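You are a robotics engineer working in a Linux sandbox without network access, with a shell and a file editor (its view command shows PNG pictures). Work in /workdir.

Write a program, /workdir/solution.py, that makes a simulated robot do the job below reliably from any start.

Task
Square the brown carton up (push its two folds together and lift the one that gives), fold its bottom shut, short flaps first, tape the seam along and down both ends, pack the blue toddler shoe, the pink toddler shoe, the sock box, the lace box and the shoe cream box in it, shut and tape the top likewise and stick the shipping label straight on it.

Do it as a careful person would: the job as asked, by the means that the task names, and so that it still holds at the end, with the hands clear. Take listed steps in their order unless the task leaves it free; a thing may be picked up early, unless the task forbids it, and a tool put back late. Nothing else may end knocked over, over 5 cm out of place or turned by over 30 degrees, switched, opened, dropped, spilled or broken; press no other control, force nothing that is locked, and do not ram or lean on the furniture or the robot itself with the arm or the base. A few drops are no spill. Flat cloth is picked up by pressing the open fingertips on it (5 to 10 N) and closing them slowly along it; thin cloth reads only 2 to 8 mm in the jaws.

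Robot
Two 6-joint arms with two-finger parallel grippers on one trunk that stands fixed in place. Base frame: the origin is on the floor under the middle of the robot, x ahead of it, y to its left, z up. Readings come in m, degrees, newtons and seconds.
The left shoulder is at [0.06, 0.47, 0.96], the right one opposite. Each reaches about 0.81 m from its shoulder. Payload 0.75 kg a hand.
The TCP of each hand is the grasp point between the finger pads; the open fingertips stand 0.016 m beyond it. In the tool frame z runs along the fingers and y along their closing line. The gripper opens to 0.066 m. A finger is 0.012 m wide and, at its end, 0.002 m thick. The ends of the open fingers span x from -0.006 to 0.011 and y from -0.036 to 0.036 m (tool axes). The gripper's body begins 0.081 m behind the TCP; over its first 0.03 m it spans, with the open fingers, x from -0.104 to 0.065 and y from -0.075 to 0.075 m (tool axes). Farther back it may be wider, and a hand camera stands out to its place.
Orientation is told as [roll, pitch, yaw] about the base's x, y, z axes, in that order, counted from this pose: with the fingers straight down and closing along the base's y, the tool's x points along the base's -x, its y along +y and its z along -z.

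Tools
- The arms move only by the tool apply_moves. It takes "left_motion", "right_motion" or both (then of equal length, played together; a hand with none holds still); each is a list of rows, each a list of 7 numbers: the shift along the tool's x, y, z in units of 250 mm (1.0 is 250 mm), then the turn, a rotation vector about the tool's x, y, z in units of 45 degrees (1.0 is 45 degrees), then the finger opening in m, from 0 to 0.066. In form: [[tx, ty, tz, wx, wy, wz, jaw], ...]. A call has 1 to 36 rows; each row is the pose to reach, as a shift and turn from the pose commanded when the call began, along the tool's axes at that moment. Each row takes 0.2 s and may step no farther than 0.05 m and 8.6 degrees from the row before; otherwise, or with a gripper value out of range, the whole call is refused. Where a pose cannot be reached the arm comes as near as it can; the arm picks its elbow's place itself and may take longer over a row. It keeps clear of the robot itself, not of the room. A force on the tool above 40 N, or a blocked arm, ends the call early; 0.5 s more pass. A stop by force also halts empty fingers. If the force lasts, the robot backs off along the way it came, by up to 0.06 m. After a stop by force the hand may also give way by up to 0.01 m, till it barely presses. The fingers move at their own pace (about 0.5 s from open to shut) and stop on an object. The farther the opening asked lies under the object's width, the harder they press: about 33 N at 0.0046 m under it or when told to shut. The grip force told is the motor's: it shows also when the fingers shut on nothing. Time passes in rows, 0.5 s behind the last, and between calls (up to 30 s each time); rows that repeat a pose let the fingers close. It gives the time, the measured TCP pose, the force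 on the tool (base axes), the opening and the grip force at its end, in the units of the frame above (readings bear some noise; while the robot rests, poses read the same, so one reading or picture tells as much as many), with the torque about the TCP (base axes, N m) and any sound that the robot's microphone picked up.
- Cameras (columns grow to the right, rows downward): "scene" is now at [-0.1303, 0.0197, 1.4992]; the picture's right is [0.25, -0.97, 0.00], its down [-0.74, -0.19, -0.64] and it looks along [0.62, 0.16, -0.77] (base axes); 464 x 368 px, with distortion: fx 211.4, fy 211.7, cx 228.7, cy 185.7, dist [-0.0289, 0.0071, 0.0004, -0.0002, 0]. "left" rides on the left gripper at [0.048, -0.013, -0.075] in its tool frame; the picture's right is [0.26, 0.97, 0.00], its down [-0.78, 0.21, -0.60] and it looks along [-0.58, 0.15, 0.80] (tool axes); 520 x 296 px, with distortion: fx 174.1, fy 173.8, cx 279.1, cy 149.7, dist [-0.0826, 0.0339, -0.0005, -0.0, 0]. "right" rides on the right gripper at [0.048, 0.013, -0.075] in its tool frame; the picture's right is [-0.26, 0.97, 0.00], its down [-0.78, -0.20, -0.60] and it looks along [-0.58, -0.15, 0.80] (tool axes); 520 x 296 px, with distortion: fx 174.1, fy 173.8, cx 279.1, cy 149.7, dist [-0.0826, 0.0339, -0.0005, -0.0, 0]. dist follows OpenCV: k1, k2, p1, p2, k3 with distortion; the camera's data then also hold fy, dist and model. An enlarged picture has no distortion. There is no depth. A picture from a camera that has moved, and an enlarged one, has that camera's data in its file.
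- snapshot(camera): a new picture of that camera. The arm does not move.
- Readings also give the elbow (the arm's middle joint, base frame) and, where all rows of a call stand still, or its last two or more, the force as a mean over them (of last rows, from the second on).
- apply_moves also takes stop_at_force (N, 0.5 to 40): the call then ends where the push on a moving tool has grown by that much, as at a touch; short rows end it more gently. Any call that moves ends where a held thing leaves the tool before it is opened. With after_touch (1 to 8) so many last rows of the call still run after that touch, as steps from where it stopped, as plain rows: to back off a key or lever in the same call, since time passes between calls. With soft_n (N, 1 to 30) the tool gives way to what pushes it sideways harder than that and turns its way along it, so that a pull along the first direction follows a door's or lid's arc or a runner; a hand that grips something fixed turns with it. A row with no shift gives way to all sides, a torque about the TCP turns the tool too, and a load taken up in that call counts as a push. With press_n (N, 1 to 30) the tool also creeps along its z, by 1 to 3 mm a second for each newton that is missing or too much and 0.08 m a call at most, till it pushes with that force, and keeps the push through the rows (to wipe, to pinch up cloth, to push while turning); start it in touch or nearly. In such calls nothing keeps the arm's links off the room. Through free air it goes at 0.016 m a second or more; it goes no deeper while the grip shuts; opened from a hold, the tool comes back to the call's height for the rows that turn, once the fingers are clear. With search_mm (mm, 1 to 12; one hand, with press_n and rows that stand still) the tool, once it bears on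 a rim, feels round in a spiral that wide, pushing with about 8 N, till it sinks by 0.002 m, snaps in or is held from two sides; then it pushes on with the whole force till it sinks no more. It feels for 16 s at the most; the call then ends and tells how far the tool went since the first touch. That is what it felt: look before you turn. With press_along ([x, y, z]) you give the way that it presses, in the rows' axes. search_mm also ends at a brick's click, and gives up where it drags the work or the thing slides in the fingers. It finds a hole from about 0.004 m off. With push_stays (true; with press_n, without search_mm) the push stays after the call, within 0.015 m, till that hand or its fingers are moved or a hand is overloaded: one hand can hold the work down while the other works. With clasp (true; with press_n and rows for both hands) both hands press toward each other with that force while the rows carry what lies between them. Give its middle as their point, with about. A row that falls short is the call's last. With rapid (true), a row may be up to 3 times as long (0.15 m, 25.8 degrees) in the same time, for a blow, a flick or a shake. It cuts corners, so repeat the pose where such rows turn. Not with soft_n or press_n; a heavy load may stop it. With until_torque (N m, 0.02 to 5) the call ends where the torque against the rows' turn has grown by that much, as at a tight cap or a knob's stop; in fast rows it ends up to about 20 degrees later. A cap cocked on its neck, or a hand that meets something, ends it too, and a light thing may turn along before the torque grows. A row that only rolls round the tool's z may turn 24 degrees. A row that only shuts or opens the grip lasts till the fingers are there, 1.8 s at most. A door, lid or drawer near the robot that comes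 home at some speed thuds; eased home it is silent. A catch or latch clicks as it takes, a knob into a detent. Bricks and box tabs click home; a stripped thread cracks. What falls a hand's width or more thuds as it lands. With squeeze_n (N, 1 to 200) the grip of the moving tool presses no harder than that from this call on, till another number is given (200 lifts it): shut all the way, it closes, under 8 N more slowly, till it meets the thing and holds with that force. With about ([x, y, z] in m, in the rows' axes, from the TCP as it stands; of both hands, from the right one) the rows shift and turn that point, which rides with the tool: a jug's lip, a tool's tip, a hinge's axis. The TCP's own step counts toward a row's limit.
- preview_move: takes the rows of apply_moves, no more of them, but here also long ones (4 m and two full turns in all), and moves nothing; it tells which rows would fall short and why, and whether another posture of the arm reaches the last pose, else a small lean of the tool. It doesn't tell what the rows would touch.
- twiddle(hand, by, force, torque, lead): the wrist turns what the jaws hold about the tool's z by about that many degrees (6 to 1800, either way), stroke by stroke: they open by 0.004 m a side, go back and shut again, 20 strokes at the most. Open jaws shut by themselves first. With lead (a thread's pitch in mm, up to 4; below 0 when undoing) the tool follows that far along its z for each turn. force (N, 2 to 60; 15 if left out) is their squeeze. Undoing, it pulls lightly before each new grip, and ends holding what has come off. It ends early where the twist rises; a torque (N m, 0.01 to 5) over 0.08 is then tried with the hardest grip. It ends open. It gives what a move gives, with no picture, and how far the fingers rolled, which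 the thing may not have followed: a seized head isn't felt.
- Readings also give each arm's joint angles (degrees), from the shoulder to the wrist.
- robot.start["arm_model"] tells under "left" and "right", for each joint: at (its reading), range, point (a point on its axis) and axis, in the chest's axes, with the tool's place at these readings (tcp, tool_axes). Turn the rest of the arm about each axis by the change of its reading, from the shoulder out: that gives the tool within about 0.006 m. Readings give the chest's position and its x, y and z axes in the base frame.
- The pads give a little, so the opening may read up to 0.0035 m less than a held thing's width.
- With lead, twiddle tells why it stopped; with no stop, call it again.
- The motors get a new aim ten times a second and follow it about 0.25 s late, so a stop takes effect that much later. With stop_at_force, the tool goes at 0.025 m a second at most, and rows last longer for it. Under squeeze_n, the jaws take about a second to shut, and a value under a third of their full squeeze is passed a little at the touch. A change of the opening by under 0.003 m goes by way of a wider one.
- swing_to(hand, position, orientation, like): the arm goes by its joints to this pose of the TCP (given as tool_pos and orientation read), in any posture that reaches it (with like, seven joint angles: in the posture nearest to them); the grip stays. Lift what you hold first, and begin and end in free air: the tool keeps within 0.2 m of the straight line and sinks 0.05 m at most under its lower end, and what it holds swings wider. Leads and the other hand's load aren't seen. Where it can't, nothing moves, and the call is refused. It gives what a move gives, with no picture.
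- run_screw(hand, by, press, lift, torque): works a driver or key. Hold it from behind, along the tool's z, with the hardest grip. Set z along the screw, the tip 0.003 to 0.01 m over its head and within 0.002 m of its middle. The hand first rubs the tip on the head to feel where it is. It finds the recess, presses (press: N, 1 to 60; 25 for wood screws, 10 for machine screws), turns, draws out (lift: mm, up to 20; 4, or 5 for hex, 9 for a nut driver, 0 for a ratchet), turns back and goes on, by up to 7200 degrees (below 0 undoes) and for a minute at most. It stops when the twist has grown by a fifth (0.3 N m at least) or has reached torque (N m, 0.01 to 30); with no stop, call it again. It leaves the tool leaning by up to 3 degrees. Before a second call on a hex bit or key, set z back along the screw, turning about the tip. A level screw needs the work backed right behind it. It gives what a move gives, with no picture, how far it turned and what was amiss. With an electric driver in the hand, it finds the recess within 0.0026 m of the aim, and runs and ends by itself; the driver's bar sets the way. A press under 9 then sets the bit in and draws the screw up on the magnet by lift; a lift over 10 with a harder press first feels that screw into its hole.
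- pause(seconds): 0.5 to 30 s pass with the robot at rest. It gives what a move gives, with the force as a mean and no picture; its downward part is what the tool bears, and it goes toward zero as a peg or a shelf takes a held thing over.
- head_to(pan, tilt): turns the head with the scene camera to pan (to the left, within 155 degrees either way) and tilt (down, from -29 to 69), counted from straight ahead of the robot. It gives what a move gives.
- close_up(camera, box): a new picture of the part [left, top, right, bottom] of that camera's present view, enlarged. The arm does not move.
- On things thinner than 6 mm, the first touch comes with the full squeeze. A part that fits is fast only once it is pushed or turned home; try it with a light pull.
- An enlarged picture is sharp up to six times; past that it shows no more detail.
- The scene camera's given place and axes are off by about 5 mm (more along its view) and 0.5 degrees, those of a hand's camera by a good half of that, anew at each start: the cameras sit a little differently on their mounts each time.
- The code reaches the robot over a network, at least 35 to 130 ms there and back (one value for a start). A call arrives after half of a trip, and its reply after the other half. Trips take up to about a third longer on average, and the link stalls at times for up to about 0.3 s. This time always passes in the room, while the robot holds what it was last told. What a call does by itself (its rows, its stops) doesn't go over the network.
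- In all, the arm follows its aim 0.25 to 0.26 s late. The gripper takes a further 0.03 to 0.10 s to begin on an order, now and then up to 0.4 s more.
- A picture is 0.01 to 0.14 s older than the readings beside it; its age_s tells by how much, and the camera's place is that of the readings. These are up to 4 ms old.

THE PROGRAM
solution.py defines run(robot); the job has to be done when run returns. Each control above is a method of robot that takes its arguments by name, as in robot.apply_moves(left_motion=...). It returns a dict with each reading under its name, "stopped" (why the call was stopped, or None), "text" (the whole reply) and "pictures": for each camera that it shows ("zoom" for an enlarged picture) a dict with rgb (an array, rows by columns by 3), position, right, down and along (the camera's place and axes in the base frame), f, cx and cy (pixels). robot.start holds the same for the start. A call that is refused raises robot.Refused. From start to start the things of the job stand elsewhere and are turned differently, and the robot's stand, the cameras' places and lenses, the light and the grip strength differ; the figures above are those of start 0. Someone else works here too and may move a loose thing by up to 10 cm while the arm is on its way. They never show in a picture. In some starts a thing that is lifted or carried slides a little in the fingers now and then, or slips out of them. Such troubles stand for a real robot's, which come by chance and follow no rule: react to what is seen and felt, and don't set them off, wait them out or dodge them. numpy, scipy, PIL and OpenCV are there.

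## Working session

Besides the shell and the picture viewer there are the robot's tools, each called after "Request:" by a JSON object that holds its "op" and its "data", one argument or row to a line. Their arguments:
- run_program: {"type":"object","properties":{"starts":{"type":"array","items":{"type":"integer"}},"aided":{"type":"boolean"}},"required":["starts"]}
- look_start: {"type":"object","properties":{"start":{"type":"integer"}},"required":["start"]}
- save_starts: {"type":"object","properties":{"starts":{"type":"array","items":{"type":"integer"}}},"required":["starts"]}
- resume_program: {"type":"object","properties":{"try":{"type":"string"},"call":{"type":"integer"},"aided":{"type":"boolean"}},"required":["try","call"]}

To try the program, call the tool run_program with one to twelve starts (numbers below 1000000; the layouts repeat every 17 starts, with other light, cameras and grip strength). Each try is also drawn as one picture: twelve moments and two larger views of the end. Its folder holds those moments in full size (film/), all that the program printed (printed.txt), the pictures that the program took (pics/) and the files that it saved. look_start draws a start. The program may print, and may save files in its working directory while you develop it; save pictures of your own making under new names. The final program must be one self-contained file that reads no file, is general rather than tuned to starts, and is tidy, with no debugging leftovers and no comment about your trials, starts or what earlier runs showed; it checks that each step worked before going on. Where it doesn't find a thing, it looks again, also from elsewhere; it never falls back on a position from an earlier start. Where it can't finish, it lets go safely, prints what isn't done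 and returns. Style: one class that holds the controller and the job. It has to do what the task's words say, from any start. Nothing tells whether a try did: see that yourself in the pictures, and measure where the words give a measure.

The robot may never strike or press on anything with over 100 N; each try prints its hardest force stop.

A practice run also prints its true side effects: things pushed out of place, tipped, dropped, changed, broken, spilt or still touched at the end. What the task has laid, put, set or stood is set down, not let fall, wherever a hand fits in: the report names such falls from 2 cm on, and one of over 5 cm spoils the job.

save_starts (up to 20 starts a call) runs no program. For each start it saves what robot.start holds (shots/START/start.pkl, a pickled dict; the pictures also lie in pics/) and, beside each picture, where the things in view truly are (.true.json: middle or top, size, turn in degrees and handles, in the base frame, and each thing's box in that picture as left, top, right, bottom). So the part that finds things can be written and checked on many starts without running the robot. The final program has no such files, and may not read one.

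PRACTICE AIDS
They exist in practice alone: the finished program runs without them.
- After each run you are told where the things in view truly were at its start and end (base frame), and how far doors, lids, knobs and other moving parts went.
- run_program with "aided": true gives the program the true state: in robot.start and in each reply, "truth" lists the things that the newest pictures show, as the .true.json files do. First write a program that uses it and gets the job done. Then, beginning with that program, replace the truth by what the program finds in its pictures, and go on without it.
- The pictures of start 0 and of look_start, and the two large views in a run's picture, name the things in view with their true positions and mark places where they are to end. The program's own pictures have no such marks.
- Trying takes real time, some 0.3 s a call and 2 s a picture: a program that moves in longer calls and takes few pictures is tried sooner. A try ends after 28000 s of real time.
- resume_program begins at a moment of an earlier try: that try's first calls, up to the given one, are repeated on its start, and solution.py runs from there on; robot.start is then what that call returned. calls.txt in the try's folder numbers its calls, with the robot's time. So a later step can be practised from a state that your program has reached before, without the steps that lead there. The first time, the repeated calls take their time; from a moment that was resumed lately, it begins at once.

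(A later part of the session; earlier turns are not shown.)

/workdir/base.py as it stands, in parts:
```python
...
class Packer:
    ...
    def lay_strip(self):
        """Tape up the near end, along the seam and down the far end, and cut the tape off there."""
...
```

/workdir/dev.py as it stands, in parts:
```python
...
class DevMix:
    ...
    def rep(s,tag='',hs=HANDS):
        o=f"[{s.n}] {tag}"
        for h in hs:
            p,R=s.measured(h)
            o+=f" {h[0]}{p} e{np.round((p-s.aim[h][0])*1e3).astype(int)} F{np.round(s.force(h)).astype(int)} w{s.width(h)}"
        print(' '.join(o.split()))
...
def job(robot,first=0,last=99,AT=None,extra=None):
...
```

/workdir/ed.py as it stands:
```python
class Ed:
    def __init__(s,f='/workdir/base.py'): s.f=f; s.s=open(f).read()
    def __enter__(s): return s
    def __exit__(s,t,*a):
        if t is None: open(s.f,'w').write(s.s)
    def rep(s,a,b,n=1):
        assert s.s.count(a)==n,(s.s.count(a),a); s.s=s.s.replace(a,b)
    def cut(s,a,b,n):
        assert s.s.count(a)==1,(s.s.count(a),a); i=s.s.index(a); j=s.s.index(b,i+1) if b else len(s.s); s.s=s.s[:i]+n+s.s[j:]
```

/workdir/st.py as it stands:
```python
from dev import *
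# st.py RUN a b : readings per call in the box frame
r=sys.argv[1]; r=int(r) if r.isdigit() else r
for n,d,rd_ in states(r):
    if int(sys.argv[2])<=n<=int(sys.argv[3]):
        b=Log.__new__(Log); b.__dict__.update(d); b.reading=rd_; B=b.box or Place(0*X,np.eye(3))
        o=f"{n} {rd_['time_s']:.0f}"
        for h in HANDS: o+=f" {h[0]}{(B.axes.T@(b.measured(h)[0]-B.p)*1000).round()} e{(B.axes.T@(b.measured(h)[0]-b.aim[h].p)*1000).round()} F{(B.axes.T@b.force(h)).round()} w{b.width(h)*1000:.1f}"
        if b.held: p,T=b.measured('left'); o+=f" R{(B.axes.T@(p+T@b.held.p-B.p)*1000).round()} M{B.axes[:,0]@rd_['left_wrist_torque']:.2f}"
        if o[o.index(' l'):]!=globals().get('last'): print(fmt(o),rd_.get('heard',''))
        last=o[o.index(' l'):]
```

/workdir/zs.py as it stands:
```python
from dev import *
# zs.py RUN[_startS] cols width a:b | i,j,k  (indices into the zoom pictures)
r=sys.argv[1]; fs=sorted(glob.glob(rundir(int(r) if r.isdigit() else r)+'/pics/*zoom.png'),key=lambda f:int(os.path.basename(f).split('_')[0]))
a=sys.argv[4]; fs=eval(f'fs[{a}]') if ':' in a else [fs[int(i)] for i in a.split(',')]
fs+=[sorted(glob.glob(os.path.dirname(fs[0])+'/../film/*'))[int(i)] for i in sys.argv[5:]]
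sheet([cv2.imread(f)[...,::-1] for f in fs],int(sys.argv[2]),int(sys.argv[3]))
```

Request:
{"op": "resume_program", "data": {
  "try": "092_start8",
  "call": 352,
  "aided": true
}}

```text
start 8: the program ran to its end; ended at 766 s after 52 calls; force stops 0; side effects: none; picture: runs/105_start8/film.png
truly, at the start (base frame, m): blue toddler shoe middle [0.275, -0.291, 0.781], turned 180.0 degrees; brown carton inside top [0.421, 0.277, 0.828], turned -100.0 degrees; pink toddler shoe middle [0.538, -0.223, 0.781], turned -116.0 degrees; sock box middle [0.354, -0.202, 0.756], turned 101.0 degrees; lace box middle [0.338, -0.096, 0.752], turned -157.0 degrees; shoe cream box middle [0.44, -0.072, 0.757], turned 133.0 degrees; shipping label middle [0.697, 0.328, 0.815], turned -101.0 degrees; brown carton right bottom flap middle [0.341, 0.077, 0.745], turned to -0.0 degrees (shut 90.0, open 0.0); brown carton back bottom flap middle [0.344, 0.118, 0.752], turned to 0.0 degrees (shut 90.0, open 0.0); brown carton back wall middle [0.441, 0.101, 0.752], turned to 178.0 degrees (shut 90.0, open 0.0); brown carton back top flap middle [0.539, 0.085, 0.752], turned to 0.0 degrees (shut 90.0, open 0.0); brown carton front bottom flap middle [0.372, 0.285, 0.742], turned to 0.0 degrees (shut 90.0, open 0.0); brown carton left bottom flap middle [0.383, 0.324, 0.749], turned to 0.0 degrees (shut 90.0, open 0.0); brown carton left wall middle [0.476, 0.308, 0.749], turned to 2.0 degrees (shut 90.0, open 0.0); carton leaflet middle [0.737, -0.011, 0.873], turned -90.0 degrees; brown carton front top flap middle [0.567, 0.252, 0.742], turned to 0.0 degrees (shut 90.0, open 0.0)
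truly, at the end (base frame, m): brown carton middle [0.284, 0.149, 0.881], turned -133.0 degrees; blue toddler shoe middle [0.275, -0.291, 0.781], turned 180.0 degrees; brown carton inside top [0.347, 0.09, 0.931], turned -133.0 degrees; pink toddler shoe middle [0.538, -0.223, 0.781], turned -116.0 degrees; sock box middle [0.354, -0.202, 0.756], turned 101.0 degrees; lace box middle [0.596, -0.352, 0.752], turned 180.0 degrees; shoe cream box middle [0.448, -0.354, 0.757], turned -104.0 degrees; shipping label middle [0.697, 0.328, 0.815], turned -101.0 degrees; brown carton back bottom flap middle [0.382, 0.063, 0.937], turned to 90.3 degrees (shut 90.0, open 0.0); brown carton left wall middle [0.435, 0.184, 0.881], turned to 91.3 degrees (shut 90.0, open 0.0); brown carton left bottom flap middle [0.406, 0.152, 0.933], turned to 90.0 degrees (shut 90.0, open 0.0); brown carton right bottom flap middle [0.291, 0.031, 0.933], turned to 90.0 degrees (shut 90.0, open 0.0); brown carton front bottom flap middle [0.315, 0.12, 0.937], turned to 90.2 degrees (shut 90.0, open 0.0); brown carton back wall middle [0.414, 0.034, 0.881], turned to 88.7 degrees (shut 90.0, open 0.0); brown carton left top flap middle [0.435, 0.184, 0.787], turned to -0.0 degrees (shut 90.0, open 0.0); brown carton right wall middle [0.262, -0.002, 0.881], turned to 91.3 degrees (shut 90.0, open 0.0)
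truly, parts that move: brown carton right bottom flap turns from 90 (shut) to 0 (open) degrees: -0 at the start, -0 to 90 on the way, 90 at the end; brown carton back bottom flap turns from 90 (shut) to 0 (open) degrees: 0 at the start, 0 to 90.3 on the way, 90.3 at the end; brown carton back wall turns from 90 (shut) to 0 (open) degrees: 178 at the start, 88.6 to 178 on the way, 88.7 at the end; brown carton back top flap turns from 90 (shut) to 0 (open) degrees: 0 at the start, -0.6 to 0 on the way, -0.6 at the end; brown carton front bottom flap turns from 90 (shut) to 0 (open) degrees: 0 at the start, 0 to 90.3 on the way, 90.2 at the end; brown carton left bottom flap turns from 90 (shut) to 0 (open) degrees: 0 at the start, 0 to 90 on the way, 90 at the end; brown carton left wall turns from 90 (shut) to 0 (open) degrees: 2 at the start, 2 to 91.4 on the way, 91.3 at the end; brown carton front top flap turns from 90 (shut) to 0 (open) degrees: 0 at the start, 0 to 4.6 on the way, 1.9 at the end
END 404
```

```bash
cd /workdir; ./lg 105; python zs.py 105 3 460 -4,-2,-1
```

```text
105_start8
held [147 32 120] true [154 30 116] 2
 box [354 92] -44 true [346 94] -43
(6.5 0.74 1.3)r (8.5 0.87 1.7)r [365] end e[6 9 -0] F[-0 -5 -7] w24 roller[10 -144 -9] lean-13 side9 inhand[148 2 129] M-0.87 w23.5
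r r [369] end L e[-3 -7 3] F[3 -5 2] w22 roller[10 -75 15] lean-17 side17 inhand[146 32 130] M0.37 w21.8
r r r r r rr [377] end e[0 -6 4] F[-2 -2 4] w22 roller[11 107 16] lean24 side15 inhand[147 31 131] M-0.37 w21.8
held [141 32 134] true [148 30 131] 2
[382] over L e[2 -5 0] F[-3 -5 -3] w22 roller[-1 157 -4] lean89 side8 inhand[148 33 131] M0.44 w21.8
r r [385] end e[4 -3 2] F[-4 3 -2] w22 roller[-2 141 -57] lean91 side5 inhand[155 40 120] M0.39 w22.1
[391] cut L e[1 -1 5] F[5 7 -0] w23 roller[-18 168 -52] lean16 side-7 inhand[162 56 103] M0.44 w23.1
!! 392 heard snap
held [146 32 130] true [149 38 127] 2
[404] x box[349 91 939] -43 tilt0 rack91 l90 r90 f90 b90 L e[2 -3 3] F[-6 -3 -2] w66 R e[1 2 2] F[-1 3 -1] w0
```

View /workdir/pics/a.png

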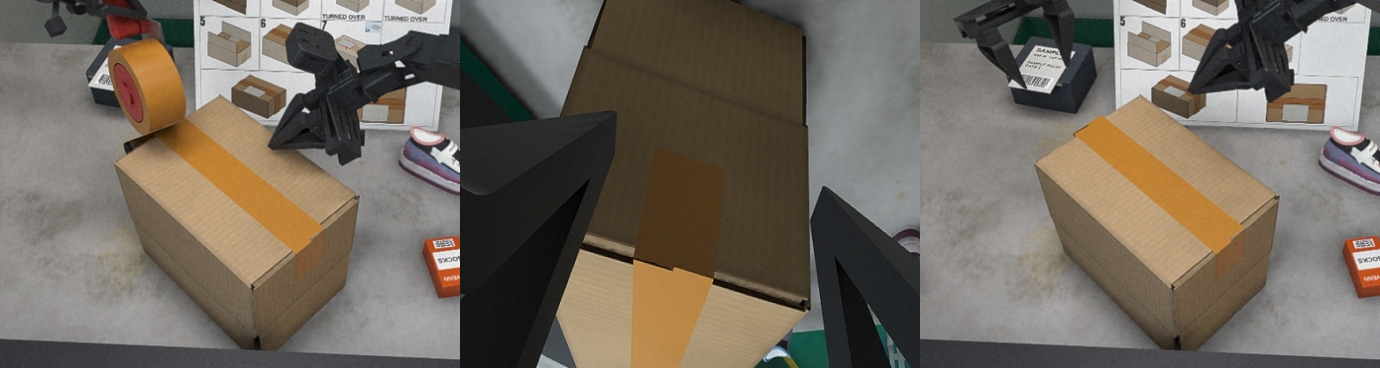

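```bash
cd /workdir; python st.py 088_start14 356 363 | sed 's/ r\[.*w0.0//'; grep -n -B3 -A1 "snap" runs/091_start8/log.txt | cut -c1-260;  grep -n -B4 -A1 "snap" runs/054*/printed.txt | cut -c1-220; grep -n -B3 -A1 "362 heard" runs/088*/log.txt | cut -c1-260
```

```text
23-(-0.0 0.45 0.0)(-1.5 0.58 0.0)(-3.0 0.57 0.0)!! 389 heard rip
24-(-4.5 0.68 0.6)(-6.0 0.69 1.7)(-7.5 0.74 1.7)(-9.0 0.82 2.0)[393] pressed L e[7 -16 -2] F[4 8 -7] w24 roller[-31 144 -33] lean68 side-16 inhand[167 63 89] M0.82 w23.8
25-[395] roll L e[7 -19 3] F[-1 4 -2] w24 roller[-37 145 -71] lean67 side-18 inhand[168 66 84] M0.61 w23.8
26:!! 396 heard snap
27-[398] roll L e[2 -4 9] F[4 8 1] w24 roller[-30 167 -48] lean15 side-13 inhand[168 63 86] M0.59 w23.8
36-[134] 6 roller[ -1 141 -52] lean72 side-2 inhand[154 47 98] e[ 4 -8 -3] F[ 1 6 -2] M[ 0.6 0 -0.2] w0.0218 box[ 1 -0 -0] [90.3, 90.1]
37-[135] 62 roller[ -4 141 -55] lean63 side-3 inhand[155 49 96] e[ 4 -7 -8] F[ 4 7 -6] M[ 0.3 -0.1 -0 ] w0.0218 box[ 1 -0 -0] [90.3, 90.1]
38-[136] 52 roller[ -4 142 -54] lean53 side-3 inhand[156 50 97] e[ 2 -6 -7] F[ 5 8 -5] M[ 0.5 -0 -0.1] w0.0218 box[ 1 -0 -0] [90.3, 90.1]
39-[137] 42 roller[ -4 140 -54] lean43 side-3 inhand[157 49 98] e[ 3 -6 -6] F[ 4 7 -5] M[ 0.5 -0.2 -0.1] w0.0221 box[ 1 -0 -0] [90.3, 90.1]
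40:!! 138 heard snap
41-[138] 32 roller[ -2 145 -52] lean32 side-2 inhand[156 52 98] e[ 1 -3 -3] F[ 6 6 -3] M[ 0.6 -0.1 -0.1] w0.0221 box[ 1 -0 -0] [90.3, 90.1]
20-!! 358 heard rip
21-[359] F20 L e[20 59 -3] F[4 -9 -4] w25 roller[-2 -146 -29] lean-16 side-15 inhand[181 5 61] M-1.07 w25.0
22-[361] F24 L e[23 71 -2] F[0 -7 -4] w26 roller[-10 -146 -30] lean-12 side-18 inhand[185 -10 50] M-1.19 w26.5
23:!! 362 heard snap
24-held [166 47 96] true [169 48 86] 7
```

```bash
cd /workdir && python - <<'E'
from ed import Ed
with Ed() as e:
    e.rep('(0.144, -0.054, lean, (-3.5, 0), x, 0, 4)','(0.144, -0.054, lean, (-5, 0), x + 0.004)')
    e.rep('for lean in (55, 46, 38, 30, 22):','for lean in (48, 40, 33, 26):')
E
cat > solution.py <<'E'
import sys
sys.path.insert(0,'/workdir')
from dev import *
def ex(b): b.lay_strip()
def run(robot): job(robot,6,5,('105_start8',392),ex)
E
```

```text
(no output)
```

Request:
{"op": "resume_program", "data": {
  "try": "105_start8",
  "call": 392,
  "aided": true
}}

```text
start 8: the program ran to its end; ended at 802 s after 38 calls; force stops 0; side effects: pk carton back bottom is still touched; pk gun is still touched; picture: runs/106_start8/film.png
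truly, at the start (base frame, m): blue toddler shoe middle [0.275, -0.291, 0.781], turned 180.0 degrees; brown carton inside top [0.421, 0.277, 0.828], turned -100.0 degrees; pink toddler shoe middle [0.538, -0.223, 0.781], turned -116.0 degrees; sock box middle [0.354, -0.202, 0.756], turned 101.0 degrees; lace box middle [0.338, -0.096, 0.752], turned -157.0 degrees; shoe cream box middle [0.44, -0.072, 0.757], turned 133.0 degrees; shipping label middle [0.697, 0.328, 0.815], turned -101.0 degrees; brown carton right bottom flap middle [0.341, 0.077, 0.745], turned to -0.0 degrees (shut 90.0, open 0.0); brown carton back bottom flap middle [0.344, 0.118, 0.752], turned to 0.0 degrees (shut 90.0, open 0.0); brown carton back wall middle [0.441, 0.101, 0.752], turned to 178.0 degrees (shut 90.0, open 0.0); brown carton back top flap middle [0.539, 0.085, 0.752], turned to 0.0 degrees (shut 90.0, open 0.0); brown carton front bottom flap middle [0.372, 0.285, 0.742], turned to 0.0 degrees (shut 90.0, open 0.0); brown carton left bottom flap middle [0.383, 0.324, 0.749], turned to 0.0 degrees (shut 90.0, open 0.0); brown carton left wall middle [0.476, 0.308, 0.749], turned to 2.0 degrees (shut 90.0, open 0.0); carton leaflet middle [0.737, -0.011, 0.873], turned -90.0 degrees; brown carton front top flap middle [0.567, 0.252, 0.742], turned to 0.0 degrees (shut 90.0, open 0.0)
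truly, at the end (base frame, m): brown carton middle [0.284, 0.149, 0.881], turned -133.0 degrees; blue toddler shoe middle [0.275, -0.291, 0.781], turned 180.0 degrees; brown carton inside top [0.347, 0.09, 0.931], turned -133.0 degrees; pink toddler shoe middle [0.538, -0.223, 0.781], turned -116.0 degrees; sock box middle [0.354, -0.202, 0.756], turned 101.0 degrees; lace box middle [0.596, -0.352, 0.752], turned 180.0 degrees; shoe cream box middle [0.448, -0.354, 0.757], turned -104.0 degrees; shipping label middle [0.697, 0.328, 0.815], turned -101.0 degrees; brown carton back bottom flap middle [0.382, 0.063, 0.937], turned to 90.3 degrees (shut 90.0, open 0.0); brown carton back wall middle [0.414, 0.034, 0.881], turned to 88.7 degrees (shut 90.0, open 0.0); red tape gun middle [0.412, 0.285, 1.113], turned -170.0 degrees; brown carton right bottom flap middle [0.291, 0.031, 0.933], turned to 90.0 degrees (shut 90.0, open 0.0); brown carton left bottom flap middle [0.406, 0.152, 0.933], turned to 90.0 degrees (shut 90.0, open 0.0); brown carton front bottom flap middle [0.315, 0.12, 0.937], turned to 90.1 degrees (shut 90.0, open 0.0); brown carton right wall middle [0.262, -0.002, 0.881], turned to 91.3 degrees (shut 90.0, open 0.0); brown carton left wall middle [0.435, 0.184, 0.881], turned to 91.3 degrees (shut 90.0, open 0.0)
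truly, parts that move: brown carton right bottom flap turns from 90 (shut) to 0 (open) degrees: -0 at the start, -0 to 90 on the way, 90 at the end; brown carton back bottom flap turns from 90 (shut) to 0 (open) degrees: 0 at the start, 0 to 90.3 on the way, 90.3 at the end; brown carton back wall turns from 90 (shut) to 0 (open) degrees: 178 at the start, 88.6 to 178 on the way, 88.7 at the end; brown carton back top flap turns from 90 (shut) to 0 (open) degrees: 0 at the start, 0 to 0 on the way, 0 at the end; brown carton front bottom flap turns from 90 (shut) to 0 (open) degrees: 0 at the start, 0 to 90.3 on the way, 90.1 at the end; brown carton left bottom flap turns from 90 (shut) to 0 (open) degrees: 0 at the start, 0 to 90 on the way, 90 at the end; brown carton left wall turns from 90 (shut) to 0 (open) degrees: 2 at the start, 2 to 91.3 on the way, 91.3 at the end; brown carton front top flap turns from 90 (shut) to 0 (open) degrees: 0 at the start, 0 to 4.6 on the way, 1.7 at the end
END 430
```

```bash
cd /workdir; ./lg 106; python zs.py 106 2 560 1 -1
```

```text
106_start8
held [146 32 131] true [149 38 127] 2
 box [357 91] -44 true [349 91] -43
r (6.5 0.81 1.0)rr [403] end e[5 5 -1] F[-0 -5 -7] w23 roller[-12 -143 -7] lean-15 side3 inhand[159 5 123] M-0.82 w22.8
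r r [408] seek 0.007 L e[-1 -6 -3] F[1 -2 4] w22 roller[-7 -67 13] lean-19 side7 inhand[157 38 116] M0.54 w22.1
[409] end L e[-1 -6 -3] F[1 -2 4] w22 roller[-7 -67 13] lean-19 side7 inhand[157 38 116] M0.54 w22.1
r r r r r r [416] end e[0 -4 -0] F[-3 -3 1] w22 roller[-23 112 12] lean23 side0 inhand[170 29 104] M-0.19 w21.8
held [161 32 110] true [169 31 105] 2
[421] over e[3 -6 0] F[-2 -4 -2] w22 roller[-0 157 -4] lean89 side8 inhand[169 34 104] M0.41 w21.8
r r [424] end L e[6 -8 2] F[-2 2 -2] w22 roller[-10 137 -60] lean91 side1 inhand[177 43 87] M0.48 w22.4
[429] cut L e[2 -6 5] F[3 7 -0] w24 roller[-16 166 -58] lean19 side-1 inhand[176 61 72] M0.47 w23.5
!! 430 heard snap
```

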